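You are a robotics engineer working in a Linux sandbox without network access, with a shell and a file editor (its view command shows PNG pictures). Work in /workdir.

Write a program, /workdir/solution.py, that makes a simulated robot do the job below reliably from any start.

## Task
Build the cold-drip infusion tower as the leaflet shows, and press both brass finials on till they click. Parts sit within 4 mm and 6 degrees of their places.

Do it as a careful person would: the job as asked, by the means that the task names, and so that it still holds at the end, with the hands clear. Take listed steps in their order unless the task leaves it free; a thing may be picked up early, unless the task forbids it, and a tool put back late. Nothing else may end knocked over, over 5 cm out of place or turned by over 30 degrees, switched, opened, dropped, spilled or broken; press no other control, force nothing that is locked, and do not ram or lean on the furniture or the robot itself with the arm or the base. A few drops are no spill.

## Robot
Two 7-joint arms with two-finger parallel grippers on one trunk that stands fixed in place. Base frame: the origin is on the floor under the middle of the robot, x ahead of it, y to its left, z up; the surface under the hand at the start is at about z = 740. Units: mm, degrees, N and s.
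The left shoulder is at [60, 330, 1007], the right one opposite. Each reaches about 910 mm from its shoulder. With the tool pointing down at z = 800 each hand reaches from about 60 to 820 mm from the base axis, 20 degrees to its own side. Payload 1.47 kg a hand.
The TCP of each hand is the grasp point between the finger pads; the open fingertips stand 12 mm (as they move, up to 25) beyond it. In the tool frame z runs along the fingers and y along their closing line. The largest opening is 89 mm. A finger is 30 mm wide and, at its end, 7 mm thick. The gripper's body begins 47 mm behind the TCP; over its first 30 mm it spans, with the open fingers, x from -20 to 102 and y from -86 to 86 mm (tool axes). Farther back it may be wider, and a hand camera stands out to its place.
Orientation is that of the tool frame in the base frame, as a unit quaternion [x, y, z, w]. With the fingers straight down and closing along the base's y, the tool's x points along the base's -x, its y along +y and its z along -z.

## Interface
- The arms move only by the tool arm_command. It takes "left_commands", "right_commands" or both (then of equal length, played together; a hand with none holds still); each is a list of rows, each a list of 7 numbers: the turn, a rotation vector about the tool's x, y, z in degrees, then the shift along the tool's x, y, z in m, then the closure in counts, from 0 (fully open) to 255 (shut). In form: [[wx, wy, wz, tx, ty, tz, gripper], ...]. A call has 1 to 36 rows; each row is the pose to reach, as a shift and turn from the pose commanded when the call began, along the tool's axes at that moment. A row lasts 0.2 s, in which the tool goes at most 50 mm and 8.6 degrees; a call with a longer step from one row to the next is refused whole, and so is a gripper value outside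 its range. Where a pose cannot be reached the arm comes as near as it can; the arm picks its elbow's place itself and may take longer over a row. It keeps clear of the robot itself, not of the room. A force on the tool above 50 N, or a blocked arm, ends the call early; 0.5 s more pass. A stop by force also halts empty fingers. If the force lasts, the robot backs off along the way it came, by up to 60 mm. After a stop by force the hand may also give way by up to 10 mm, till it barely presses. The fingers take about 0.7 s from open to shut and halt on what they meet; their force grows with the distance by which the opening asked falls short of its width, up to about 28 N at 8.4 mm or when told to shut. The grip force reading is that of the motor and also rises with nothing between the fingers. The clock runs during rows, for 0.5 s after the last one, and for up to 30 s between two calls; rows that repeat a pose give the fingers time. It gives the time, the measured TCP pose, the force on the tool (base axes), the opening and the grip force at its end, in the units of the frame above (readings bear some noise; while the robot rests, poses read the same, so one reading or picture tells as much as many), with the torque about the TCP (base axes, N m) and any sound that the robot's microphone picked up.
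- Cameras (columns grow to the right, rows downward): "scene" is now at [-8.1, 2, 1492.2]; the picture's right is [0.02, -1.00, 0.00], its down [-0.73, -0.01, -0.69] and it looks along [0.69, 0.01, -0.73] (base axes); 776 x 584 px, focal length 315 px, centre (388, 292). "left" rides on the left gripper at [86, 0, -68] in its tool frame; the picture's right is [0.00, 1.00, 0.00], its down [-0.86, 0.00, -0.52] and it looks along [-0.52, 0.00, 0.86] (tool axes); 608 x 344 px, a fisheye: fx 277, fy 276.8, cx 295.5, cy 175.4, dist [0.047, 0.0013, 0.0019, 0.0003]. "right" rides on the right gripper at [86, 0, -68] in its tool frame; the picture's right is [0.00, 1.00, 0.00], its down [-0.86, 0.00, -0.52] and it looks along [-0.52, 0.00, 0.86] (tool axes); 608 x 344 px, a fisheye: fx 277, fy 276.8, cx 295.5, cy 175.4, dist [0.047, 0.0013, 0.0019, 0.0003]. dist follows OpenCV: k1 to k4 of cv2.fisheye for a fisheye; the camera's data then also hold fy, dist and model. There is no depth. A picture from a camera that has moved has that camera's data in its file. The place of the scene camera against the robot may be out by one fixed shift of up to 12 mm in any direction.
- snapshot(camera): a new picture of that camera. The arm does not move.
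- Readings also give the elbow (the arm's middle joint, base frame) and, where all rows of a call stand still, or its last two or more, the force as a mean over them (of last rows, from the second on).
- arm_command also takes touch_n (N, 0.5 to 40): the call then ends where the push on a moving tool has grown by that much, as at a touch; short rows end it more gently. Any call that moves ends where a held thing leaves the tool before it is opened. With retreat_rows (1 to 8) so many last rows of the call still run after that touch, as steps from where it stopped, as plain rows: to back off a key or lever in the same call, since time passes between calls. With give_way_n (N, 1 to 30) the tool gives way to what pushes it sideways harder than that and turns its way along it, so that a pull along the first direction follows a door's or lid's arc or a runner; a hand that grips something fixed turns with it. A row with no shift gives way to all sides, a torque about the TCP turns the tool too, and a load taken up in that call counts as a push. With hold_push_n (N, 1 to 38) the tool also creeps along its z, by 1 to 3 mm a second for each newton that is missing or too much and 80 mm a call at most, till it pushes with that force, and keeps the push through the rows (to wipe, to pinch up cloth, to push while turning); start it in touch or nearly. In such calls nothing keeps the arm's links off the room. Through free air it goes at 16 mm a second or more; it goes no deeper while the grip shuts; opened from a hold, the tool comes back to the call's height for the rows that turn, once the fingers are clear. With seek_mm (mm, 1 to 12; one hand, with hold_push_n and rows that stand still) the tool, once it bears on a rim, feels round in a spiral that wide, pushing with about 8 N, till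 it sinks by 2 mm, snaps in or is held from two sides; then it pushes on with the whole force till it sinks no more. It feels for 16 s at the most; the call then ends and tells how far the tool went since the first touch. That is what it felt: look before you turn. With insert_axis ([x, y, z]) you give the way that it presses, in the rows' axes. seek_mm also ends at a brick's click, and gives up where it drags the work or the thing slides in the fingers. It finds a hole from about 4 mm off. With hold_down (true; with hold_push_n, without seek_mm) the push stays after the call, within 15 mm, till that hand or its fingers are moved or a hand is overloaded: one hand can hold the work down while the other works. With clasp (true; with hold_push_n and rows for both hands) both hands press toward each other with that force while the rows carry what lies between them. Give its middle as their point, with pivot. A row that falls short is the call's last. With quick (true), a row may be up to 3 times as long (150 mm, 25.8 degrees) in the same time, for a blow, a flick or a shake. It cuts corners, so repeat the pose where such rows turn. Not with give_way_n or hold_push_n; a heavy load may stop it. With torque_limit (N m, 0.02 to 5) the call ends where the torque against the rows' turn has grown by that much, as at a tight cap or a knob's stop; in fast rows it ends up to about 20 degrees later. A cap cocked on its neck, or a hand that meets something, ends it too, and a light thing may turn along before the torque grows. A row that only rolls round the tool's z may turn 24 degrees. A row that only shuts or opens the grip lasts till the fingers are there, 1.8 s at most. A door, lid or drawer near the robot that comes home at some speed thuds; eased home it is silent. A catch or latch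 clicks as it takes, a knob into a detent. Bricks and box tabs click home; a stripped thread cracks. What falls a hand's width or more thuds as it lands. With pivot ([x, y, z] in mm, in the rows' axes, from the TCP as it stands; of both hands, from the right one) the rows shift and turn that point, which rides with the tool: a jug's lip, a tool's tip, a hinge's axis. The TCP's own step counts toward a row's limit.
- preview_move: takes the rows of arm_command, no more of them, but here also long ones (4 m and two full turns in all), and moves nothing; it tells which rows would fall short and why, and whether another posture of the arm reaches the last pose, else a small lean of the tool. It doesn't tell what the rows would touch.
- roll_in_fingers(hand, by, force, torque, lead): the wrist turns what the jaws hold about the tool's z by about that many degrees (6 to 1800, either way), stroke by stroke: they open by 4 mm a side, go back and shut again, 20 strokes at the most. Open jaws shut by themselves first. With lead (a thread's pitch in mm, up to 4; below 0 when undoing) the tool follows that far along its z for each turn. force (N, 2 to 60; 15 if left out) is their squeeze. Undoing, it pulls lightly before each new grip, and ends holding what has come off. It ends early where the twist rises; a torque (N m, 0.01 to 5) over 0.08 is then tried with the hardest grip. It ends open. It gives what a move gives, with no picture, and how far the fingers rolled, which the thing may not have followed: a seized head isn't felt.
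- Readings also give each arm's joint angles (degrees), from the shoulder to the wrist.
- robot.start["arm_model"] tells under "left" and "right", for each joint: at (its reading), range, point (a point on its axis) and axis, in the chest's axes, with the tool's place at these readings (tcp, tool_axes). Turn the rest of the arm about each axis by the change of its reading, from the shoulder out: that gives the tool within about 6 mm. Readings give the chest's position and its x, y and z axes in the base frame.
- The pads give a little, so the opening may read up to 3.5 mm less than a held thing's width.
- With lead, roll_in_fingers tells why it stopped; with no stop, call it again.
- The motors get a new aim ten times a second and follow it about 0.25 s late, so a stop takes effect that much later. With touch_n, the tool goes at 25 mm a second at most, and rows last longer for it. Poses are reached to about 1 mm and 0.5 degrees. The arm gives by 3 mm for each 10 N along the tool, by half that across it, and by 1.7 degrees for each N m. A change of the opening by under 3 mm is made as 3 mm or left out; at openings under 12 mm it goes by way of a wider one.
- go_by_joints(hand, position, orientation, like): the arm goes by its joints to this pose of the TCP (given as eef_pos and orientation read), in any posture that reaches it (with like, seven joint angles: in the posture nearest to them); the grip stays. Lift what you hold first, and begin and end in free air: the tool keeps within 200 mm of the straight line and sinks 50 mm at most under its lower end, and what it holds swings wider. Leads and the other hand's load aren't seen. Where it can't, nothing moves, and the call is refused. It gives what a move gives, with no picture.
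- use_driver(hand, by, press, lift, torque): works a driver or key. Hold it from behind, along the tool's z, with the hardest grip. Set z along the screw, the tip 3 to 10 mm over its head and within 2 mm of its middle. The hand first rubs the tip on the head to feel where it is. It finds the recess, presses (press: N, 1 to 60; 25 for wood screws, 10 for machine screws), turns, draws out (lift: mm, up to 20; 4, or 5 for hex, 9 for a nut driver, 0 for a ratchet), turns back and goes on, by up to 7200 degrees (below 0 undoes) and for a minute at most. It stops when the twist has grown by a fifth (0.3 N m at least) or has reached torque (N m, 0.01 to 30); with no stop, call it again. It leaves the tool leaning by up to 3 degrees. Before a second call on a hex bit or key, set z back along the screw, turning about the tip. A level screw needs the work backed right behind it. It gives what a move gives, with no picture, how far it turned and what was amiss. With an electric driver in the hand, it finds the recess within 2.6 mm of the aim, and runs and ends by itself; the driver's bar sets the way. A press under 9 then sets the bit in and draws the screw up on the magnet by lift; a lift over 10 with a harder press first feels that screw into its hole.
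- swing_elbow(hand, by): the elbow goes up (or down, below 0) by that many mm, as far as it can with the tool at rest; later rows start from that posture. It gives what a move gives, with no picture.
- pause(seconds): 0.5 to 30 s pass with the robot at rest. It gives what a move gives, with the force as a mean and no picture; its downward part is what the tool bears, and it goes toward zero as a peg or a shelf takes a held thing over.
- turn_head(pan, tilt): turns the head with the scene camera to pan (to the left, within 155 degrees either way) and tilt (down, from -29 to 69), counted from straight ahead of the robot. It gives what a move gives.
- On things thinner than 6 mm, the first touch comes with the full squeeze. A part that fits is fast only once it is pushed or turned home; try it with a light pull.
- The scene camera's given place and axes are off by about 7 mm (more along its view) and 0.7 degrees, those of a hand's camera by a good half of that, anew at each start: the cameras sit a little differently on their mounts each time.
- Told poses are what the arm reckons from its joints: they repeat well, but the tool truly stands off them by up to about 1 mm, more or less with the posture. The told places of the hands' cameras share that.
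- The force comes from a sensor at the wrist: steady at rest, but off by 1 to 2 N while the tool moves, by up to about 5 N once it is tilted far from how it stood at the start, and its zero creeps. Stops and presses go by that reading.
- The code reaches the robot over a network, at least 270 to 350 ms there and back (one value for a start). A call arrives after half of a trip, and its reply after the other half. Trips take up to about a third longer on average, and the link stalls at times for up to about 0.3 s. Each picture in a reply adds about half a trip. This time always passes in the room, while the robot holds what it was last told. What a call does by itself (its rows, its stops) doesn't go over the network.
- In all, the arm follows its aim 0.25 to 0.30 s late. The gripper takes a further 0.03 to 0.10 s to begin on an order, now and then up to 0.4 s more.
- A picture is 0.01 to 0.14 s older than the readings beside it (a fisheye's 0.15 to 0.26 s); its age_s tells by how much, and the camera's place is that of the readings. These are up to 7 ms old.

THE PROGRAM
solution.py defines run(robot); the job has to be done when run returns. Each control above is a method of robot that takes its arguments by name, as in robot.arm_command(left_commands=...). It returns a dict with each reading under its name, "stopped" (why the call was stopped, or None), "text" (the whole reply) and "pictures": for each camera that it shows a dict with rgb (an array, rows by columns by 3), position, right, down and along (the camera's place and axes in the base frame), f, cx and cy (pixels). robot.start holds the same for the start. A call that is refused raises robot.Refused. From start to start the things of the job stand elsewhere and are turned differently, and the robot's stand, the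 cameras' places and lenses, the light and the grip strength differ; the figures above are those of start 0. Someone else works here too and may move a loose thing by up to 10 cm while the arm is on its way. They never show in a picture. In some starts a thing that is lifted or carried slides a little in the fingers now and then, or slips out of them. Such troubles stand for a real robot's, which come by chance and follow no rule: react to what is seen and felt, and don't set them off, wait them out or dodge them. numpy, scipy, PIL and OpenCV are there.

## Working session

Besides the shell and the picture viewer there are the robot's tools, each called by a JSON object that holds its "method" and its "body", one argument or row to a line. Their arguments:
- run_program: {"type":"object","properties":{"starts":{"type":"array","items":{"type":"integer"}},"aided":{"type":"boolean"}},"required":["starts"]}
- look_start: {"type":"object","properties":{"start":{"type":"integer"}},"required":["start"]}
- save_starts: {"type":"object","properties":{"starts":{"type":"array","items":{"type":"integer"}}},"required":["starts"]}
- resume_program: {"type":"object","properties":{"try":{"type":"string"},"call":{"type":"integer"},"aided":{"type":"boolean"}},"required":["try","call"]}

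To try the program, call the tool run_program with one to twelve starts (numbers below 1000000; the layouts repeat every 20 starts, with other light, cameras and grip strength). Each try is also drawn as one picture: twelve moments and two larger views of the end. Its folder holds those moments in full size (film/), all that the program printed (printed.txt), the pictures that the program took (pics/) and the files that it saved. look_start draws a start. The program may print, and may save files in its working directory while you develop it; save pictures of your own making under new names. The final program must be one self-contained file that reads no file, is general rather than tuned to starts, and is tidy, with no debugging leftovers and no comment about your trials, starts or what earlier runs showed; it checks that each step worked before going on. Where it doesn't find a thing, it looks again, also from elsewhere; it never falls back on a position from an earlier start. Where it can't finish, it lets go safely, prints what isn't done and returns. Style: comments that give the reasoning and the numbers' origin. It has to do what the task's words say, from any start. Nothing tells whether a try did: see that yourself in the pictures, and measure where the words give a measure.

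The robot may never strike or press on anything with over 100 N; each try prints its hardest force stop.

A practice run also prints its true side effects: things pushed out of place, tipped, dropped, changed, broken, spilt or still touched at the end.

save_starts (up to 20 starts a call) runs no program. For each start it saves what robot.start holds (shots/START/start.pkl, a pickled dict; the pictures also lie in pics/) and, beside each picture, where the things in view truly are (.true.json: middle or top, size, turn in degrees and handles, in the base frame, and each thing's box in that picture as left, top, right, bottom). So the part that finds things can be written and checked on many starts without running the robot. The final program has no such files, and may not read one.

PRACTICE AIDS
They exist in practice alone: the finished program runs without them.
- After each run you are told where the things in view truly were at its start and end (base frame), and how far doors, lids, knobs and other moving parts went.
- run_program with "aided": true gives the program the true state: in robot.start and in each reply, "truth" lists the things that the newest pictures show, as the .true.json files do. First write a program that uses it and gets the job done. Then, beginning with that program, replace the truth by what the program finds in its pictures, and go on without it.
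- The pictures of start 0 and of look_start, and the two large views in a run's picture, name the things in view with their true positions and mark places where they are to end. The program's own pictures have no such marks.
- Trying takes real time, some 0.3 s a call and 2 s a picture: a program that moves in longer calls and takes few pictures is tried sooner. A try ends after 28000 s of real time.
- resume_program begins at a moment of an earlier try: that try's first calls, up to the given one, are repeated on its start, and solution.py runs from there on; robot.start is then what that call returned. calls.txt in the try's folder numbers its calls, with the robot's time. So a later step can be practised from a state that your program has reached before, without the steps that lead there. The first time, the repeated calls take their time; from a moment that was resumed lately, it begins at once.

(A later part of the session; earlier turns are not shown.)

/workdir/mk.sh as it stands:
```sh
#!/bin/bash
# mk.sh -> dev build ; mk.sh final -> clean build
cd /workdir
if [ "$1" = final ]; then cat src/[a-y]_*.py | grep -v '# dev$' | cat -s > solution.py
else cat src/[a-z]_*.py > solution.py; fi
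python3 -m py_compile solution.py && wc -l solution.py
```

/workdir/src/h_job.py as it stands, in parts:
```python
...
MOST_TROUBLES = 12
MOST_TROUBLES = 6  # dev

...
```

{"method": "run_program", "body": {
  "starts": [260,261,262,263,264,265,266,267,268,269,270,271],
  "aided": false
}}

```text
start 260: the program ran to its end; ended at 619 s after 283 calls; force stops 0; side effects: none; picture: runs/034_start260/film.png
truly, at the start (base frame, mm): tower base middle [564.0, -40.0, 753.0], turned -88.0 degrees; long post middle [679.0, 236.0, 832.0], turned -83.0 degrees; short post middle [690.0, 136.0, 801.0], turned -83.0 degrees; ring shelf middle [425.0, 235.0, 746.0], turned -80.0 degrees; long post middle [684.0, 186.0, 832.0], turned -83.0 degrees; short post middle [696.0, 87.0, 801.0], turned -83.0 degrees; ring shelf middle [568.0, 363.0, 746.0], turned -77.0 degrees; infusion chamber middle [685.0, -230.0, 808.0], turned -91.0 degrees; steel filter middle [581.0, -188.0, 783.0], turned -160.0 degrees; drip reservoir middle [706.0, -7.0, 784.0], turned -15.0 degrees; wooden lid middle [560.0, -276.0, 753.0], turned 81.0 degrees; catch flask middle [453.0, -246.0, 773.0], turned -146.0 degrees; brass finial middle [406.0, -27.0, 751.0], turned -162.0 degrees; brass finial middle [559.0, 136.0, 751.0], turned 170.0 degrees; glassware holder middle [684.0, -275.0, 757.0], turned -91.0 degrees; post holder middle [687.0, 161.0, 753.0], turned -83.0 degrees
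truly, at the end (base frame, mm): tower base middle [564.0, -40.0, 753.0], turned -88.0 degrees; long post middle [566.0, -104.0, 832.0], turned -116.0 degrees; short post middle [566.0, -104.0, 947.0], turned -6.0 degrees; ring shelf middle [564.0, -40.0, 894.0], turned -88.0 degrees; long post middle [562.0, 24.0, 832.0], turned -51.0 degrees; short post middle [562.0, 24.0, 947.0], turned -37.0 degrees; ring shelf middle [564.0, -40.0, 978.0], turned -88.0 degrees; infusion chamber middle [564.0, -40.0, 876.0], turned -74.0 degrees; steel filter middle [565.0, -40.0, 889.0], turned -168.0 degrees; drip reservoir middle [564.0, -40.0, 981.0], turned 32.0 degrees; wooden lid middle [565.0, -41.0, 1032.0], turned 99.0 degrees; catch flask middle [564.0, -39.0, 790.0], turned -145.0 degrees; brass finial middle [562.0, 24.0, 1001.0], turned 51.0 degrees; brass finial middle [566.0, -104.0, 1001.0], turned 107.0 degrees
The tower is built.

start 261: the program ran to its end; ended at 1046 s after 414 calls; force stops 0; side effects: none; picture: runs/034_start261/film.png
truly, at the start (base frame, mm): tower base middle [577.0, -6.0, 753.0], turned -85.0 degrees; long post middle [678.0, 357.0, 832.0], turned -91.0 degrees; short post middle [676.0, 257.0, 801.0], turned -91.0 degrees; ring shelf middle [420.0, 287.0, 746.0], turned 93.0 degrees; long post middle [677.0, 307.0, 832.0], turned -91.0 degrees; short post middle [675.0, 207.0, 801.0], turned -91.0 degrees; ring shelf middle [559.0, 216.0, 746.0], turned -96.0 degrees; infusion chamber middle [653.0, -179.0, 808.0], turned -128.0 degrees; steel filter middle [374.0, 117.0, 783.0], turned -6.0 degrees; drip reservoir middle [778.0, -306.0, 785.0], turned -159.0 degrees; wooden lid middle [427.0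, -2.0, 753.0], turned -67.0 degrees; catch flask middle [441.0, -284.0, 773.0], turned 145.0 degrees; brass finial middle [443.0, 110.0, 751.0], turned 0.0 degrees; brass finial middle [682.0, 36.0, 751.0], turned 19.0 degrees; glassware holder middle [626.0, -215.0, 757.0], turned -128.0 degrees; anise extract bottle middle [458.0, -500.0, 784.0], turned -96.0 degrees
truly, at the end (base frame, mm): tower base middle [577.0, -6.0, 753.0], turned -85.0 degrees; long post middle [582.0, -70.0, 832.0], turned -119.0 degrees; short post middle [572.0, 57.0, 947.0], turned -41.0 degrees; ring shelf middle [577.0, -7.0, 978.0], turned 95.0 degrees; long post middle [572.0, 57.0, 832.0], turned -40.0 degrees; short post middle [583.0, -70.0, 947.0], turned -161.0 degrees; ring shelf middle [577.0, -6.0, 894.0], turned -85.0 degrees; infusion chamber middle [577.0, -6.0, 876.0], turned -109.0 degrees; steel filter middle [577.0, -7.0, 889.0], turned -17.0 degrees; drip reservoir middle [577.0, -7.0, 981.0], turned -125.0 degrees; wooden lid middle [578.0, -7.0, 1032.0], turned -61.0 degrees; catch flask middle [578.0, -6.0, 790.0], turned -180.0 degrees; brass finial middle [583.0, -70.0, 1001.0], turned 123.0 degrees; brass finial middle [572.0, 57.0, 1001.0], turned -32.0 degrees
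Trouble: the ring shelf has slipped out of the fingers.
The tower is built.

start 262: the program ran to its end; ended at 2346 s after 1021 calls; force stops 0; side effects: none; picture: runs/034_start262/film.png
truly, at the start (base frame, mm): tower base middle [502.0, -28.0, 753.0], turned 99.0 degrees; long post middle [629.0, 336.0, 832.0], turned -98.0 degrees; short post middle [614.0, 237.0, 801.0], turned -98.0 degrees; ring shelf middle [359.0, 211.0, 746.0], turned -89.0 degrees; long post middle [621.0, 287.0, 832.0], turned -98.0 degrees; short post middle [607.0, 188.0, 801.0], turned -98.0 degrees; ring shelf middle [518.0, 181.0, 746.0], turned -90.0 degrees; infusion chamber middle [618.0, -240.0, 808.0], turned -90.0 degrees; steel filter middle [510.0, -259.0, 783.0], turned 5.0 degrees; drip reservoir middle [728.0, -337.0, 784.0], turned -14.0 degrees; wooden lid middle [478.0, -350.0, 753.0], turned 136.0 degrees; catch flask middle [430.0, -226.0, 773.0], turned 84.0 degrees; brass finial middle [375.0, -303.0, 751.0], turned 157.0 degrees; brass finial middle [390.0, 61.0, 751.0], turned -39.0 degrees; post holder middle [618.0, 262.0, 753.0], turned -98.0 degrees; glassware holder middle [618.0, -285.0, 757.0], turned -90.0 degrees
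truly, at the end (base frame, mm): tower base middle [502.0, -28.0, 753.0], turned 99.0 degrees; long post middle [492.0, 35.0, 833.0], turned 165.0 degrees; short post middle [513.0, -90.0, 947.0], turned -134.0 degrees; ring shelf middle [503.0, -28.0, 894.0], turned -81.0 degrees; long post middle [513.0, -91.0, 833.0], turned -149.0 degrees; short post middle [492.0, 35.0, 947.0], turned -59.0 degrees; ring shelf middle [503.0, -28.0, 978.0], turned -81.0 degrees; infusion chamber middle [503.0, -28.0, 876.0], turned -66.0 degrees; steel filter middle [503.0, -29.0, 889.0], turned 29.0 degrees; drip reservoir middle [705.0, -250.0, 771.0], turned 17.0 degrees; wooden lid middle [478.0, -350.0, 753.0], turned 136.0 degrees; catch flask middle [502.0, -28.0, 790.0], turned 94.0 degrees; brass finial middle [513.0, -90.0, 1001.0], turned 99.0 degrees; brass finial middle [492.0, 35.0, 1001.0], turned -36.0 degrees
Trouble: the drip reservoir has slipped out of the fingers.
Trouble: no grasp brings the drip reservoir to its place.
Trouble: no grasp brings the drip reservoir to its place.
Trouble: no grasp brings the drip reservoir to its place.
Trouble: no grasp brings the drip reservoir to its place.
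Trouble: no grasp brings the drip reservoir to its place.
Trouble: no grasp brings the drip reservoir to its place.
Trouble: no grasp brings the drip reservoir to its place.
Trouble: no grasp brings the drip reservoir to its place.
Trouble: no grasp brings the drip reservoir to its place.
Trouble: no grasp brings the drip reservoir to its place.
Trouble: no grasp brings the drip reservoir to its place.
Not done: drip reservoir, wooden lid.

start 263: the program ran to its end; ended at 619 s after 291 calls; force stops 0; side effects: none; picture: runs/034_start263/film.png
truly, at the start (base frame, mm): tower base middle [557.0, 48.0, 753.0], turned 179.0 degrees; long post middle [688.0, 309.0, 832.0], turned -98.0 degrees; short post middle [674.0, 210.0, 801.0], turned -98.0 degrees; ring shelf middle [429.0, 329.0, 746.0], turned -93.0 degrees; long post middle [681.0, 259.0, 832.0], turned -98.0 degrees; short post middle [667.0, 160.0, 801.0], turned -98.0 degrees; ring shelf middle [622.0, 447.0, 746.0], turned -55.0 degrees; infusion chamber middle [608.0, -133.0, 808.0], turned -86.0 degrees; steel filter middle [701.0, 66.0, 783.0], turned 77.0 degrees; drip reservoir middle [855.0, -90.0, 784.0], turned -127.0 degrees; wooden lid middle [417.0, -221.0, 753.0], turned 116.0 degrees; catch flask middle [482.0, -119.0, 773.0], turned 161.0 degrees; brass finial middle [401.0, 102.0, 751.0], turned -77.0 degrees; brass finial middle [395.0, -64.0, 751.0], turned -10.0 degrees; glassware holder middle [611.0, -178.0, 757.0], turned -86.0 degrees; post holder middle [677.0, 234.0, 753.0], turned -98.0 degrees
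truly, at the end (base frame, mm): tower base middle [557.0, 48.0, 753.0], turned 179.0 degrees; long post middle [621.0, 47.0, 832.0], turned 170.0 degrees; short post middle [621.0, 47.0, 947.0], turned -53.0 degrees; ring shelf middle [557.0, 48.0, 978.0], turned 179.0 degrees; long post middle [493.0, 49.0, 832.0], turned -114.0 degrees; short post middle [493.0, 49.0, 947.0], turned -174.0 degrees; ring shelf middle [557.0, 47.0, 894.0], turned 179.0 degrees; infusion chamber middle [558.0, 47.0, 876.0], turned -56.0 degrees; steel filter middle [557.0, 47.0, 889.0], turned 76.0 degrees; drip reservoir middle [557.0, 48.0, 981.0], turned -82.0 degrees; wooden lid middle [557.0, 47.0, 1032.0], turned 145.0 degrees; catch flask middle [557.0, 48.0, 790.0], turned 115.0 degrees; brass finial middle [493.0, 49.0, 1001.0], turned 150.0 degrees; brass finial middle [621.0, 47.0, 1001.0], turned -15.0 degrees
The tower is built.

start 264: the program ran to its end; ended at 614 s after 281 calls; force stops 0; side effects: none; picture: runs/034_start264/film.png
truly, at the start (base frame, mm): tower base middle [587.0, 76.0, 753.0], turned -160.0 degrees; long post middle [641.0, 418.0, 832.0], turned -96.0 degrees; short post middle [631.0, 319.0, 801.0], turned -96.0 degrees; ring shelf middle [397.0, 242.0, 746.0], turned -80.0 degrees; long post middle [636.0, 368.0, 832.0], turned -96.0 degrees; short post middle [626.0, 269.0, 801.0], turned -96.0 degrees; ring shelf middle [507.0, 300.0, 746.0], turned -92.0 degrees; infusion chamber middle [614.0, -153.0, 808.0], turned -90.0 degrees; steel filter middle [397.0, -282.0, 783.0], turned 39.0 degrees; drip reservoir middle [812.0, -166.0, 784.0], turned 35.0 degrees; wooden lid middle [478.0, -125.0, 753.0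], turned -130.0 degrees; catch flask middle [479.0, -258.0, 773.0], turned -180.0 degrees; brass finial middle [338.0, -31.0, 751.0], turned 74.0 degrees; brass finial middle [400.0, -169.0, 751.0], turned 179.0 degrees; post holder middle [634.0, 344.0, 753.0], turned -96.0 degrees; glassware holder middle [614.0, -198.0, 757.0], turned -90.0 degrees
truly, at the end (base frame, mm): tower base middle [587.0, 76.0, 753.0], turned -160.0 degrees; long post middle [647.0, 99.0, 832.0], turned 176.0 degrees; short post middle [527.0, 54.0, 948.0], turned -135.0 degrees; ring shelf middle [587.0, 76.0, 978.0], turned -160.0 degrees; long post middle [527.0, 54.0, 833.0], turned -135.0 degrees; short post middle [647.0, 98.0, 947.0], turned -44.0 degrees; ring shelf middle [587.0, 76.0, 894.0], turned -159.0 degrees; infusion chamber middle [587.0, 77.0, 876.0], turned -115.0 degrees; steel filter middle [587.0, 77.0, 889.0], turned 64.0 degrees; drip reservoir middle [587.0, 76.0, 982.0], turned 54.0 degrees; wooden lid middle [588.0, 76.0, 1033.0], turned -104.0 degrees; catch flask middle [587.0, 77.0, 790.0], turned -175.0 degrees; brass finial middle [647.0, 98.0, 1001.0], turned -9.0 degrees; brass finial middle [527.0, 54.0, 1001.0], turned -159.0 degrees
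The tower is built.

start 265: the program ran to its end; ended at 670 s after 306 calls; force stops 0; side effects: none; picture: runs/034_start265/film.png
truly, at the start (base frame, mm): tower base middle [484.0, -26.0, 753.0], turned -91.0 degrees; long post middle [554.0, 266.0, 832.0], turned -101.0 degrees; short post middle [536.0, 168.0, 801.0], turned -101.0 degrees; ring shelf middle [382.0, 268.0, 746.0], turned 116.0 degrees; long post middle [545.0, 217.0, 832.0], turned -101.0 degrees; short post middle [527.0, 119.0, 801.0], turned -101.0 degrees; ring shelf middle [334.0, 10.0, 746.0], turned 85.0 degrees; infusion chamber middle [554.0, -203.0, 808.0], turned -77.0 degrees; steel filter middle [347.0, -139.0, 783.0], turned -41.0 degrees; drip reservoir middle [342.0, -252.0, 784.0], turned -107.0 degrees; wooden lid middle [384.0, -371.0, 753.0], turned -11.0 degrees; catch flask middle [550.0, -435.0, 773.0], turned -158.0 degrees; brass finial middle [462.0, -191.0, 751.0], turned 124.0 degrees; brass finial middle [588.0, -102.0, 751.0], turned -28.0 degrees; post holder middle [540.0, 192.0, 753.0], turned -101.0 degrees; glassware holder middle [564.0, -246.0, 757.0], turned -77.0 degrees
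truly, at the end (base frame, mm): tower base middle [484.0, -26.0, 753.0], turned -91.0 degrees; long post middle [485.0, 38.0, 832.0], turned 169.0 degrees; short post middle [483.0, -90.0, 947.0], turned -131.0 degrees; ring shelf middle [485.0, -26.0, 978.0], turned 89.0 degrees; long post middle [483.0, -90.0, 832.0], turned -131.0 degrees; short post middle [485.0, 38.0, 947.0], turned -116.0 degrees; ring shelf middle [484.0, -25.0, 894.0], turned 89.0 degrees; infusion chamber middle [485.0, -25.0, 876.0], turned -62.0 degrees; steel filter middle [484.0, -25.0, 889.0], turned -42.0 degrees; drip reservoir middle [484.0, -25.0, 981.0], turned -78.0 degrees; wooden lid middle [485.0, -25.0, 1032.0], turned 48.0 degrees; catch flask middle [485.0, -26.0, 790.0], turned -98.0 degrees; brass finial middle [483.0, -90.0, 1001.0], turned -136.0 degrees; brass finial middle [485.0, 38.0, 1001.0], turned 74.0 degrees
The tower is built.

start 266: the program ran to its end; ended at 608 s after 282 calls; force stops 0; side effects: none; picture: runs/034_start266/film.png
truly, at the start (base frame, mm): tower base middle [594.0, 10.0, 753.0], turned -92.0 degrees; long post middle [748.0, 384.0, 832.0], turned -90.0 degrees; short post middle [748.0, 284.0, 801.0], turned -90.0 degrees; ring shelf middle [483.0, 368.0, 746.0], turned 117.0 degrees; long post middle [748.0, 334.0, 832.0], turned -90.0 degrees; short post middle [748.0, 234.0, 801.0], turned -90.0 degrees; ring shelf middle [661.0, 276.0, 746.0], turned 89.0 degrees; infusion chamber middle [695.0, -197.0, 808.0], turned -80.0 degrees; steel filter middle [538.0, 185.0, 783.0], turned -160.0 degrees; drip reservoir middle [769.0, 75.0, 784.0], turned -50.0 degrees; wooden lid middle [485.0, -307.0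, 753.0], turned 42.0 degrees; catch flask middle [507.0, -182.0, 773.0], turned 178.0 degrees; brass finial middle [461.0, -99.0, 751.0], turned 97.0 degrees; brass finial middle [608.0, -134.0, 751.0], turned 46.0 degrees; post holder middle [748.0, 309.0, 753.0], turned -90.0 degrees
truly, at the end (base frame, mm): tower base middle [594.0, 10.0, 753.0], turned -92.0 degrees; long post middle [596.0, 74.0, 832.0], turned -62.0 degrees; short post middle [596.0, 73.0, 947.0], turned -47.0 degrees; ring shelf middle [594.0, 10.0, 894.0], turned 88.0 degrees; long post middle [592.0, -54.0, 832.0], turned -137.0 degrees; short post middle [592.0, -54.0, 947.0], turned -122.0 degrees; ring shelf middle [594.0, 9.0, 978.0], turned -92.0 degrees; infusion chamber middle [594.0, 10.0, 876.0], turned -68.0 degrees; steel filter middle [594.0, 11.0, 889.0], turned -176.0 degrees; drip reservoir middle [594.0, 9.0, 981.0], turned -21.0 degrees; wooden lid middle [594.0, 9.0, 1032.0], turned 9.0 degrees; catch flask middle [593.0, 10.0, 790.0], turned 157.0 degrees; brass finial middle [592.0, -54.0, 1001.0], turned 133.0 degrees; brass finial middle [596.0, 73.0, 1001.0], turned 53.0 degrees
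The tower is built.

start 267: the program ran to its end; ended at 668 s after 302 calls; force stops 0; side effects: none; picture: runs/034_start267/film.png
truly, at the start (base frame, mm): tower base middle [688.0, -40.0, 753.0], turned -5.0 degrees; long post middle [763.0, 233.0, 832.0], turned -102.0 degrees; short post middle [743.0, 135.0, 801.0], turned -102.0 degrees; ring shelf middle [549.0, 130.0, 746.0], turned 95.0 degrees; long post middle [753.0, 184.0, 832.0], turned -102.0 degrees; short post middle [733.0, 86.0, 801.0], turned -102.0 degrees; ring shelf middle [573.0, 356.0, 746.0], turned 70.0 degrees; infusion chamber middle [701.0, -298.0, 808.0], turned -96.0 degrees; steel filter middle [462.0, -11.0, 783.0], turned 2.0 degrees; drip reservoir middle [807.0, -402.0, 785.0], turned -69.0 degrees; wooden lid middle [533.0, -374.0, 753.0], turned 62.0 degrees; catch flask middle [533.0, -268.0, 773.0], turned 159.0 degrees; brass finial middle [686.0, -179.0, 751.0], turned -100.0 degrees; brass finial middle [476.0, -134.0, 751.0], turned -90.0 degrees; post holder middle [748.0, 159.0, 753.0], turned -102.0 degrees
truly, at the end (base frame, mm): tower base middle [688.0, -40.0, 753.0], turned -5.0 degrees; short post middle [625.0, -34.0, 947.0], turned 160.0 degrees; ring shelf middle [688.0, -40.0, 894.0], turned -5.0 degrees; long post middle [624.0, -35.0, 832.0], turned -61.0 degrees; short post middle [752.0, -46.0, 947.0], turned -91.0 degrees; ring shelf middle [688.0, -40.0, 978.0], turned -5.0 degrees; infusion chamber middle [687.0, -39.0, 876.0], turned -72.0 degrees; steel filter middle [688.0, -39.0, 889.0], turned -18.0 degrees; drip reservoir middle [688.0, -39.0, 981.0], turned -49.0 degrees; wooden lid middle [688.0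, -39.0, 1032.0], turned 180.0 degrees; catch flask middle [688.0, -40.0, 790.0], turned 154.0 degrees; brass finial middle [625.0, -34.0, 1001.0], turned 125.0 degrees
The tower is built.

start 268: the program ran to its end; ended at 2429 s after 1070 calls; force stops 0; side effects: none; picture: runs/034_start268/film.png
truly, at the start (base frame, mm): tower base middle [496.0, 31.0, 753.0], turned 2.0 degrees; long post middle [623.0, 287.0, 832.0], turned -73.0 degrees; short post middle [651.0, 192.0, 801.0], turned -73.0 degrees; ring shelf middle [384.0, 197.0, 746.0], turned 97.0 degrees; long post middle [637.0, 239.0, 832.0], turned -73.0 degrees; short post middle [666.0, 144.0, 801.0], turned -73.0 degrees; ring shelf middle [515.0, 193.0, 746.0], turned -85.0 degrees; infusion chamber middle [650.0, -226.0, 808.0], turned -86.0 degrees; steel filter middle [420.0, -417.0, 783.0], turned 109.0 degrees; drip reservoir middle [405.0, -222.0, 785.0], turned 130.0 degrees; wooden lid middle [660.0, -1.0, 753.0], turned 30.0 degrees; catch flask middle [494.0, -154.0, 773.0], turned -4.0 degrees; brass finial middle [358.0, -24.0, 751.0], turned 81.0 degrees; brass finial middle [409.0, -128.0, 751.0], turned -154.0 degrees; glassware holder middle [653.0, -271.0, 757.0], turned -86.0 degrees; post holder middle [644.0, 216.0, 753.0], turned -73.0 degrees
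truly, at the end (base frame, mm): tower base middle [496.0, 31.0, 753.0], turned 2.0 degrees; long post middle [432.0, 29.0, 833.0], turned -116.0 degrees; short post middle [433.0, 30.0, 947.0], turned -102.0 degrees; ring shelf middle [496.0, 31.0, 894.0], turned 1.0 degrees; long post middle [560.0, 33.0, 832.0], turned -42.0 degrees; short post middle [560.0, 33.0, 947.0], turned -43.0 degrees; ring shelf middle [496.0, 31.0, 978.0], turned -178.0 degrees; infusion chamber middle [496.0, 31.0, 876.0], turned -55.0 degrees; steel filter middle [496.0, 32.0, 889.0], turned 156.0 degrees; drip reservoir middle [495.0, 31.0, 981.0], turned 162.0 degrees; wooden lid middle [611.0, 127.0, 753.0], turned -81.0 degrees; catch flask middle [495.0, 31.0, 790.0], turned -2.0 degrees; brass finial middle [433.0, 30.0, 1001.0], turned 72.0 degrees; brass finial middle [560.0, 33.0, 1001.0], turned -148.0 degrees
Trouble: the wooden lid has slipped out of the fingers.
Trouble: no grasp brings the wooden lid to its place.
Trouble: no wooden lid is to be seen.
Trouble: the wooden lid is not where it was seen.
Trouble: no grasp brings the wooden lid to its place.
Trouble: no wooden lid is to be seen.
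Trouble: no wooden lid is to be seen.
Trouble: no wooden lid is to be seen.
Trouble: no wooden lid is to be seen.
Trouble: no wooden lid is to be seen.
Trouble: no wooden lid is to be seen.
Trouble: no wooden lid is to be seen.
Not done: wooden lid.

start 269: the program ran to its end; ended at 568 s after 278 calls; force stops 0; side effects: none; picture: runs/034_start269/film.png
truly, at the start (base frame, mm): tower base middle [487.0, -15.0, 753.0], turned 147.0 degrees; long post middle [601.0, 279.0, 832.0], turned -96.0 degrees; short post middle [591.0, 180.0, 801.0], turned -96.0 degrees; ring shelf middle [406.0, 204.0, 746.0], turned -42.0 degrees; long post middle [596.0, 230.0, 832.0], turned -96.0 degrees; short post middle [585.0, 130.0, 801.0], turned -96.0 degrees; ring shelf middle [394.0, 402.0, 746.0], turned 155.0 degrees; infusion chamber middle [600.0, -232.0, 808.0], turned -100.0 degrees; steel filter middle [383.0, -320.0, 783.0], turned 91.0 degrees; drip reservoir middle [708.0, -304.0, 784.0], turned 27.0 degrees; wooden lid middle [460.0, -220.0, 753.0], turned -18.0 degrees; catch flask middle [459.0, -444.0, 773.0], turned -115.0 degrees; brass finial middle [296.0, 2.0, 751.0], turned -131.0 degrees; brass finial middle [288.0, -173.0, 751.0], turned 51.0 degrees; post holder middle [593.0, 205.0, 753.0], turned -96.0 degrees; glassware holder middle [592.0, -277.0, 757.0], turned -100.0 degrees
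truly, at the end (base frame, mm): tower base middle [487.0, -15.0, 753.0], turned 147.0 degrees; long post middle [541.0, -50.0, 832.0], turned -152.0 degrees; short post middle [541.0, -50.0, 947.0], turned -83.0 degrees; ring shelf middle [488.0, -15.0, 894.0], turned -33.0 degrees; long post middle [433.0, 19.0, 832.0], turned -54.0 degrees; short post middle [433.0, 19.0, 947.0], turned -54.0 degrees; ring shelf middle [487.0, -16.0, 978.0], turned 147.0 degrees; infusion chamber middle [488.0, -15.0, 876.0], turned -75.0 degrees; steel filter middle [488.0, -14.0, 889.0], turned 133.0 degrees; drip reservoir middle [488.0, -15.0, 981.0], turned 58.0 degrees; wooden lid middle [488.0, -15.0, 1032.0], turned 10.0 degrees; catch flask middle [487.0, -15.0, 790.0], turned -27.0 degrees; brass finial middle [541.0, -50.0, 1001.0], turned -149.0 degrees; brass finial middle [433.0, 19.0, 1001.0], turned -33.0 degrees
The tower is built.

start 270: the program ran to its end; ended at 685 s after 320 calls; force stops 0; side effects: none; picture: runs/034_start270/film.png
truly, at the start (base frame, mm): tower base middle [439.0, 17.0, 753.0], turned -85.0 degrees; long post middle [552.0, 360.0, 832.0], turned -85.0 degrees; short post middle [561.0, 261.0, 801.0], turned -85.0 degrees; ring shelf middle [267.0, 330.0, 746.0], turned 115.0 degrees; long post middle [556.0, 310.0, 832.0], turned -85.0 degrees; short post middle [565.0, 211.0, 801.0], turned -85.0 degrees; ring shelf middle [434.0, 430.0, 746.0], turned -111.0 degrees; infusion chamber middle [518.0, -140.0, 808.0], turned -90.0 degrees; steel filter middle [543.0, -347.0, 783.0], turned -101.0 degrees; drip reservoir middle [668.0, -264.0, 785.0], turned 16.0 degrees; wooden lid middle [337.0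, -214.0, 753.0], turned -93.0 degrees; catch flask middle [299.0, 65.0, 773.0], turned 85.0 degrees; brass finial middle [473.0, 200.0, 751.0], turned -22.0 degrees; brass finial middle [552.0, -2.0, 751.0], turned -87.0 degrees; post holder middle [558.0, 285.0, 753.0], turned -85.0 degrees; glassware holder middle [518.0, -185.0, 757.0], turned -90.0 degrees
truly, at the end (base frame, mm): tower base middle [439.0, 17.0, 753.0], turned -85.0 degrees; long post middle [445.0, -47.0, 833.0], turned -124.0 degrees; short post middle [434.0, 80.0, 947.0], turned -50.0 degrees; ring shelf middle [440.0, 17.0, 978.0], turned -85.0 degrees; long post middle [434.0, 80.0, 833.0], turned -64.0 degrees; short post middle [445.0, -47.0, 947.0], turned -110.0 degrees; ring shelf middle [440.0, 17.0, 894.0], turned 95.0 degrees; infusion chamber middle [440.0, 17.0, 876.0], turned -85.0 degrees; steel filter middle [439.0, 18.0, 889.0], turned -52.0 degrees; drip reservoir middle [439.0, 17.0, 981.0], turned 51.0 degrees; wooden lid middle [439.0, 17.0, 1032.0], turned -74.0 degrees; catch flask middle [440.0, 17.0, 790.0], turned 90.0 degrees; brass finial middle [434.0, 80.0, 1001.0], turned -40.0 degrees; brass finial middle [445.0, -47.0, 1001.0], turned 95.0 degrees
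The tower is built.

start 271: the program ran to its end; ended at 621 s after 292 calls; force stops 0; side effects: none; picture: runs/034_start271/film.png
truly, at the start (base frame, mm): tower base middle [535.0, 132.0, 753.0], turned -177.0 degrees; long post middle [704.0, 401.0, 832.0], turned -84.0 degrees; short post middle [715.0, 301.0, 801.0], turned -84.0 degrees; ring shelf middle [428.0, 369.0, 746.0], turned -98.0 degrees; long post middle [710.0, 351.0, 832.0], turned -84.0 degrees; short post middle [721.0, 251.0, 801.0], turned -84.0 degrees; ring shelf middle [577.0, 306.0, 746.0], turned -110.0 degrees; infusion chamber middle [664.0, -89.0, 808.0], turned -94.0 degrees; steel filter middle [381.0, 4.0, 783.0], turned -82.0 degrees; drip reservoir middle [676.0, -324.0, 784.0], turned -67.0 degrees; wooden lid middle [396.0, -122.0, 753.0], turned -136.0 degrees; catch flask middle [539.0, -148.0, 773.0], turned 94.0 degrees; brass finial middle [509.0, -26.0, 751.0], turned 61.0 degrees; brass finial middle [481.0, 240.0, 751.0], turned -165.0 degrees; glassware holder middle [661.0, -134.0, 757.0], turned -94.0 degrees; post holder middle [712.0, 326.0, 753.0], turned -84.0 degrees
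truly, at the end (base frame, mm): tower base middle [535.0, 132.0, 753.0], turned -177.0 degrees; long post middle [471.0, 128.0, 832.0], turned -110.0 degrees; short post middle [599.0, 136.0, 947.0], turned -49.0 degrees; ring shelf middle [535.0, 132.0, 978.0], turned -177.0 degrees; long post middle [599.0, 136.0, 832.0], turned -51.0 degrees; short post middle [471.0, 128.0, 947.0], turned -156.0 degrees; ring shelf middle [535.0, 132.0, 894.0], turned -177.0 degrees; infusion chamber middle [536.0, 131.0, 876.0], turned -76.0 degrees; steel filter middle [536.0, 132.0, 889.0], turned -49.0 degrees; drip reservoir middle [536.0, 133.0, 981.0], turned -15.0 degrees; wooden lid middle [536.0, 133.0, 1032.0], turned -102.0 degrees; catch flask middle [536.0, 132.0, 790.0], turned 112.0 degrees; brass finial middle [599.0, 136.0, 1001.0], turned -166.0 degrees; brass finial middle [471.0, 128.0, 1001.0], turned 153.0 degrees
The tower is built.
```

```bash
cd /workdir; ls runs/034_start268 runs/034_start268/film; ls runs/034_start268/pics | wc -l; grep -n "" runs/034_start268/calls.txt | sed -n 262,300p | cut -d: -f2- | tr '\n' ';'
```

```text
runs/034_start268:
calls.txt
film
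film.png
pics
printed.txt
solution.py

runs/034_start268/film:
00_0s.png
01_79s.png
02_133s.png
03_229s.png
04_357s.png
05_496s.png
06_797s.png
07_1086s.png
08_1376s.png
09_1697s.png
10_1987s.png
11_2429s.png
834
262 571.6 s arm_command;263 573.9 s go_by_joints;264 576.0 s go_by_joints;265 576.3 s snapshot;266 580.4 s arm_command;267 580.8 s snapshot;268 582.6 s arm_command;269 584.8 s arm_command;270 585.1 s snapshot;271 588.4 s go_by_joints;272 590.3 s arm_command;273 592.9 s go_by_joints;274 595.0 s arm_command;275 597.9 s go_by_joints;276 601.7 s go_by_joints;277 602.0 s snapshot;278 604.5 s go_by_joints;279 604.9 s snapshot;280 608.0 s go_by_joints;281 608.4 s snapshot;282 612.5 s go_by_joints;283 612.8 s snapshot;284 615.4 s go_by_joints;285 615.7 s snapshot;286 617.3 s go_by_joints;287 617.7 s snapshot;288 620.1 s go_by_joints;289 620.5 s snapshot;290 623.3 s go_by_joints;291 626.9 s go_by_joints;292 627.4 s snapshot;293 629.8 s go_by_joints;294 630.1 s snapshot;295 633.3 s go_by_joints;296 633.7 s snapshot;297 637.8 s go_by_joints;298 638.2 s snapshot;299 640.7 s go_by_joints;300 641.0 s snapshot;
```

View /workdir/runs/034_start268/film.png

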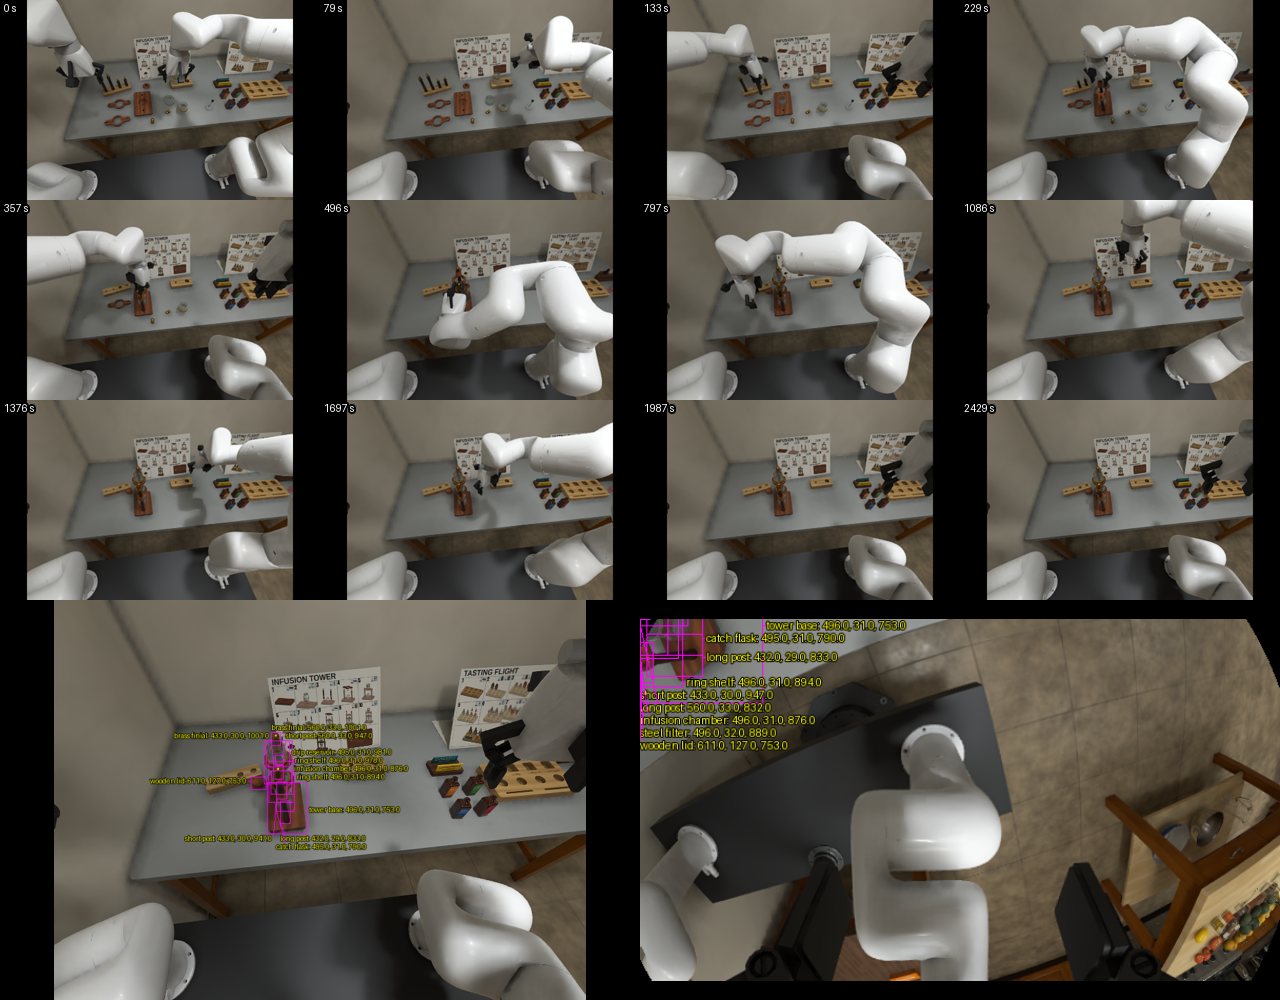

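View /workdir/runs/034_start262/film.png

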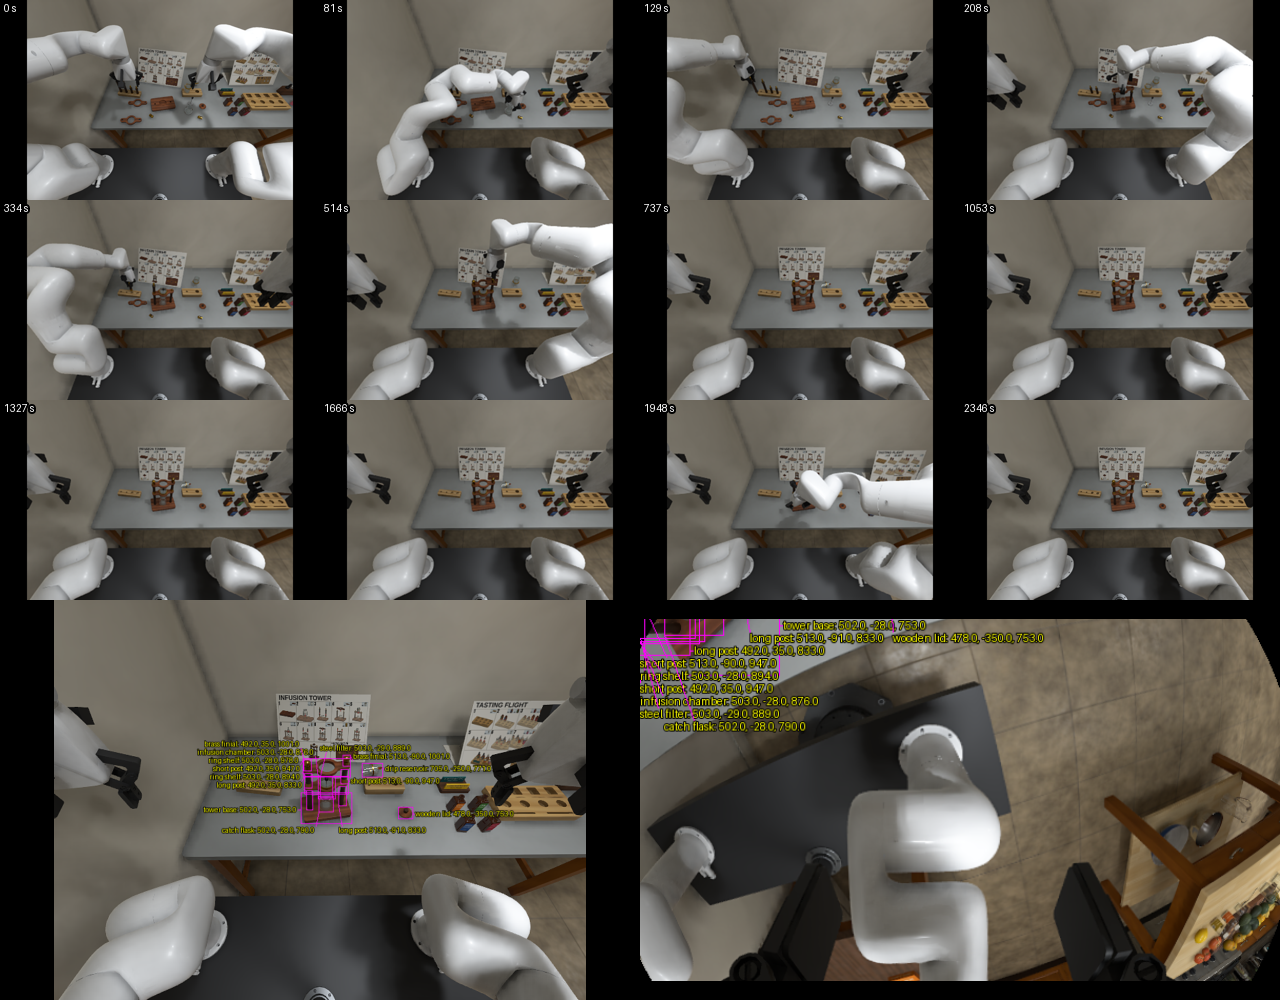

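```bash
cd /workdir && sed -i 's/^MOST_TROUBLES = 6  # dev/MOST_TROUBLES = 3  # dev/' src/h_job.py && ./mk.sh; ls runs/034_start268/pics | sed -n 195,240p | tr '\n' ' '; cat runs/034_start268/pics/$(ls runs/034_start268/pics | sed -n 201p)
```

```text
2047 solution.py
142_right.json 142_right.png 145_right.json 145_right.png 148_right.json 148_right.png 154_right.json 154_right.png 159_left.json 159_left.png 161_left.json 161_left.png 164_left.json 164_left.png 168_left.json 168_left.png 173_left.json 173_left.png 178_left.json 178_left.png 180_left.json 180_left.png 183_left.json 183_left.png 186_left.json 186_left.png 192_left.json 192_left.png 196_left.json 196_left.png 199_left.json 199_left.png 202_left.json 202_left.png 205_left.json 205_left.png 211_left.json 211_left.png 215_right.json 215_right.png 217_right.json 217_right.png 220_right.json 220_right.png 224_right.json 224_right.png {"position": [568.2, 77.9, 1076.3], "right": [0.5185, -0.855, 0.0064], "down": [-0.7307, -0.4392, 0.5226], "along": [-0.4441, -0.2757, -0.8525], "f": 277.0, "cx": 295.5, "cy": 175.4, "fy": 276.8, "dist": [0.047, 0.0013, 0.0019, 0.0003], "model": "fisheye", "age_s": 0.217}
```

{"method": "run_program", "body": {
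  "starts": [262,268],
  "aided": true
}}

```text
start 262: the program ran to its end; ended at 695 s after 330 calls; force stops 0; side effects: none; picture: runs/035_start262/film.png
truly, at the start (base frame, mm): tower base middle [502.0, -28.0, 753.0], turned 99.0 degrees; long post middle [629.0, 336.0, 832.0], turned -98.0 degrees; short post middle [614.0, 237.0, 801.0], turned -98.0 degrees; ring shelf middle [359.0, 211.0, 746.0], turned -89.0 degrees; long post middle [621.0, 287.0, 832.0], turned -98.0 degrees; short post middle [607.0, 188.0, 801.0], turned -98.0 degrees; ring shelf middle [518.0, 181.0, 746.0], turned -90.0 degrees; infusion chamber middle [618.0, -240.0, 808.0], turned -90.0 degrees; steel filter middle [510.0, -259.0, 783.0], turned 5.0 degrees; drip reservoir middle [728.0, -337.0, 784.0], turned -14.0 degrees; wooden lid middle [478.0, -350.0, 753.0], turned 136.0 degrees; catch flask middle [430.0, -226.0, 773.0], turned 84.0 degrees; brass finial middle [375.0, -303.0, 751.0], turned 157.0 degrees; brass finial middle [390.0, 61.0, 751.0], turned -39.0 degrees; post holder middle [618.0, 262.0, 753.0], turned -98.0 degrees; glassware holder middle [618.0, -285.0, 757.0], turned -90.0 degrees
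truly, at the end (base frame, mm): tower base middle [502.0, -28.0, 753.0], turned 99.0 degrees; long post middle [492.0, 35.0, 832.0], turned 166.0 degrees; short post middle [492.0, 35.0, 947.0], turned 150.0 degrees; ring shelf middle [502.0, -28.0, 894.0], turned -81.0 degrees; long post middle [513.0, -91.0, 832.0], turned -150.0 degrees; short post middle [513.0, -91.0, 947.0], turned 92.0 degrees; ring shelf middle [502.0, -29.0, 978.0], turned -81.0 degrees; infusion chamber middle [501.0, -28.0, 876.0], turned -66.0 degrees; steel filter middle [502.0, -27.0, 889.0], turned 14.0 degrees; drip reservoir middle [503.0, -29.0, 981.0], turned 42.0 degrees; wooden lid middle [503.0, -29.0, 1032.0], turned 175.0 degrees; catch flask middle [503.0, -28.0, 790.0], turned 93.0 degrees; brass finial middle [513.0, -91.0, 1001.0], turned 99.0 degrees; brass finial middle [492.0, 35.0, 1001.0], turned -35.0 degrees
Trouble: the short post has slipped out of the fingers.
The tower is built.
calls 330 cpu 130

start 268: the program ran to its end; ended at 601 s after 277 calls; force stops 0; side effects: none; picture: runs/035_start268/film.png
truly, at the start (base frame, mm): tower base middle [496.0, 31.0, 753.0], turned 2.0 degrees; long post middle [623.0, 287.0, 832.0], turned -73.0 degrees; short post middle [651.0, 192.0, 801.0], turned -73.0 degrees; ring shelf middle [384.0, 197.0, 746.0], turned 97.0 degrees; long post middle [637.0, 239.0, 832.0], turned -73.0 degrees; short post middle [666.0, 144.0, 801.0], turned -73.0 degrees; ring shelf middle [515.0, 193.0, 746.0], turned -85.0 degrees; infusion chamber middle [650.0, -226.0, 808.0], turned -86.0 degrees; steel filter middle [420.0, -417.0, 783.0], turned 109.0 degrees; drip reservoir middle [405.0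, -222.0, 785.0], turned 130.0 degrees; wooden lid middle [660.0, -1.0, 753.0], turned 30.0 degrees; catch flask middle [494.0, -154.0, 773.0], turned -4.0 degrees; brass finial middle [358.0, -24.0, 751.0], turned 81.0 degrees; brass finial middle [409.0, -128.0, 751.0], turned -154.0 degrees; glassware holder middle [653.0, -271.0, 757.0], turned -86.0 degrees; post holder middle [644.0, 216.0, 753.0], turned -73.0 degrees
truly, at the end (base frame, mm): tower base middle [496.0, 31.0, 753.0], turned 2.0 degrees; long post middle [432.0, 29.0, 833.0], turned -117.0 degrees; short post middle [560.0, 33.0, 947.0], turned -42.0 degrees; ring shelf middle [496.0, 31.0, 894.0], turned 2.0 degrees; long post middle [560.0, 33.0, 833.0], turned -42.0 degrees; short post middle [433.0, 29.0, 947.0], turned -58.0 degrees; ring shelf middle [496.0, 31.0, 978.0], turned -179.0 degrees; infusion chamber middle [496.0, 32.0, 876.0], turned -54.0 degrees; steel filter middle [497.0, 32.0, 889.0], turned 177.0 degrees; drip reservoir middle [496.0, 32.0, 981.0], turned 162.0 degrees; wooden lid middle [496.0, 32.0, 1032.0], turned -14.0 degrees; catch flask middle [496.0, 31.0, 790.0], turned -1.0 degrees; brass finial middle [433.0, 29.0, 1001.0], turned 75.0 degrees; brass finial middle [560.0, 33.0, 1001.0], turned -147.0 degrees
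The tower is built.
calls 277 cpu 91
```

```bash
cd /workdir; ls runs/035_start268/ck* runs/035_start262/ck* | tr '\n' ' '; echo; grep "PICK" runs/035_start268/dev.txt | tail -2;  grep "PICK" runs/035_start262/dev.txt | tail -2; sed -n 240,275p runs/034_start262/calls.txt | tr '\n' ';'
```

```text
runs/035_start262/ck_0000.pkl runs/035_start262/ck_0047.pkl runs/035_start262/ck_0064.pkl runs/035_start262/ck_0082.pkl runs/035_start262/ck_0100.pkl runs/035_start262/ck_0117.pkl runs/035_start262/ck_0134.pkl runs/035_start262/ck_0151.pkl runs/035_start262/ck_0161.pkl runs/035_start262/ck_0211.pkl runs/035_start262/ck_0228.pkl runs/035_start262/ck_0246.pkl runs/035_start262/ck_0261.pkl runs/035_start262/ck_0280.pkl runs/035_start262/ck_0295.pkl runs/035_start262/ck_0312.pkl runs/035_start262/ck_0329.pkl runs/035_start268/ck_0000.pkl runs/035_start268/ck_0045.pkl runs/035_start268/ck_0062.pkl runs/035_start268/ck_0079.pkl runs/035_start268/ck_0097.pkl runs/035_start268/ck_0113.pkl runs/035_start268/ck_0129.pkl runs/035_start268/ck_0146.pkl runs/035_start268/ck_0163.pkl runs/035_start268/ck_0180.pkl runs/035_start268/ck_0197.pkl runs/035_start268/ck_0210.pkl runs/035_start268/ck_0227.pkl runs/035_start268/ck_0240.pkl runs/035_start268/ck_0258.pkl runs/035_start268/ck_0276.pkl 
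PICK drip reservoir left 42.0 [300   0] 72 71.0 [51. 41. 10. 74. -7. 66.  1.] call 240
PICK wooden lid right 99.0 [90 10] 23 39.0 [ 19.  46.  10.  73.   2.  57. -66.] call 258
PICK drip reservoir right 44.0 [0 0] 72 71.0 [-7. 45. 10. 66. -8. 69.  3.] call 295
PICK wooden lid right 55.0 [0 0] 23 39.0 [-13.   2.  10. 138.  -1.  40.  -2.] call 312
240 493.0 s go_by_joints;241 495.0 s arm_command;242 497.4 s go_by_joints;243 497.7 s snapshot;244 499.9 s arm_command;245 501.7 s arm_command;246 504.4 s arm_command;247 505.8 s arm_command;248 507.2 s arm_command;249 508.6 s arm_command;250 510.1 s arm_command;251 511.5 s arm_command;252 513.5 s arm_command;253 515.4 s arm_command;254 518.3 s arm_command;255 520.5 s go_by_joints;256 522.7 s go_by_joints;257 523.0 s snapshot;258 528.7 s arm_command;259 529.0 s snapshot;260 530.6 s arm_command;261 532.4 s arm_command;262 534.5 s arm_command;263 534.8 s snapshot;264 537.1 s go_by_joints;265 539.4 s arm_command;266 541.2 s go_by_joints;267 543.8 s go_by_joints;268 545.8 s arm_command;269 548.0 s go_by_joints;270 551.6 s go_by_joints;271 551.9 s snapshot;272 554.2 s go_by_joints;273 554.5 s snapshot;274 556.8 s go_by_joints;275 557.1 s snapshot;
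```

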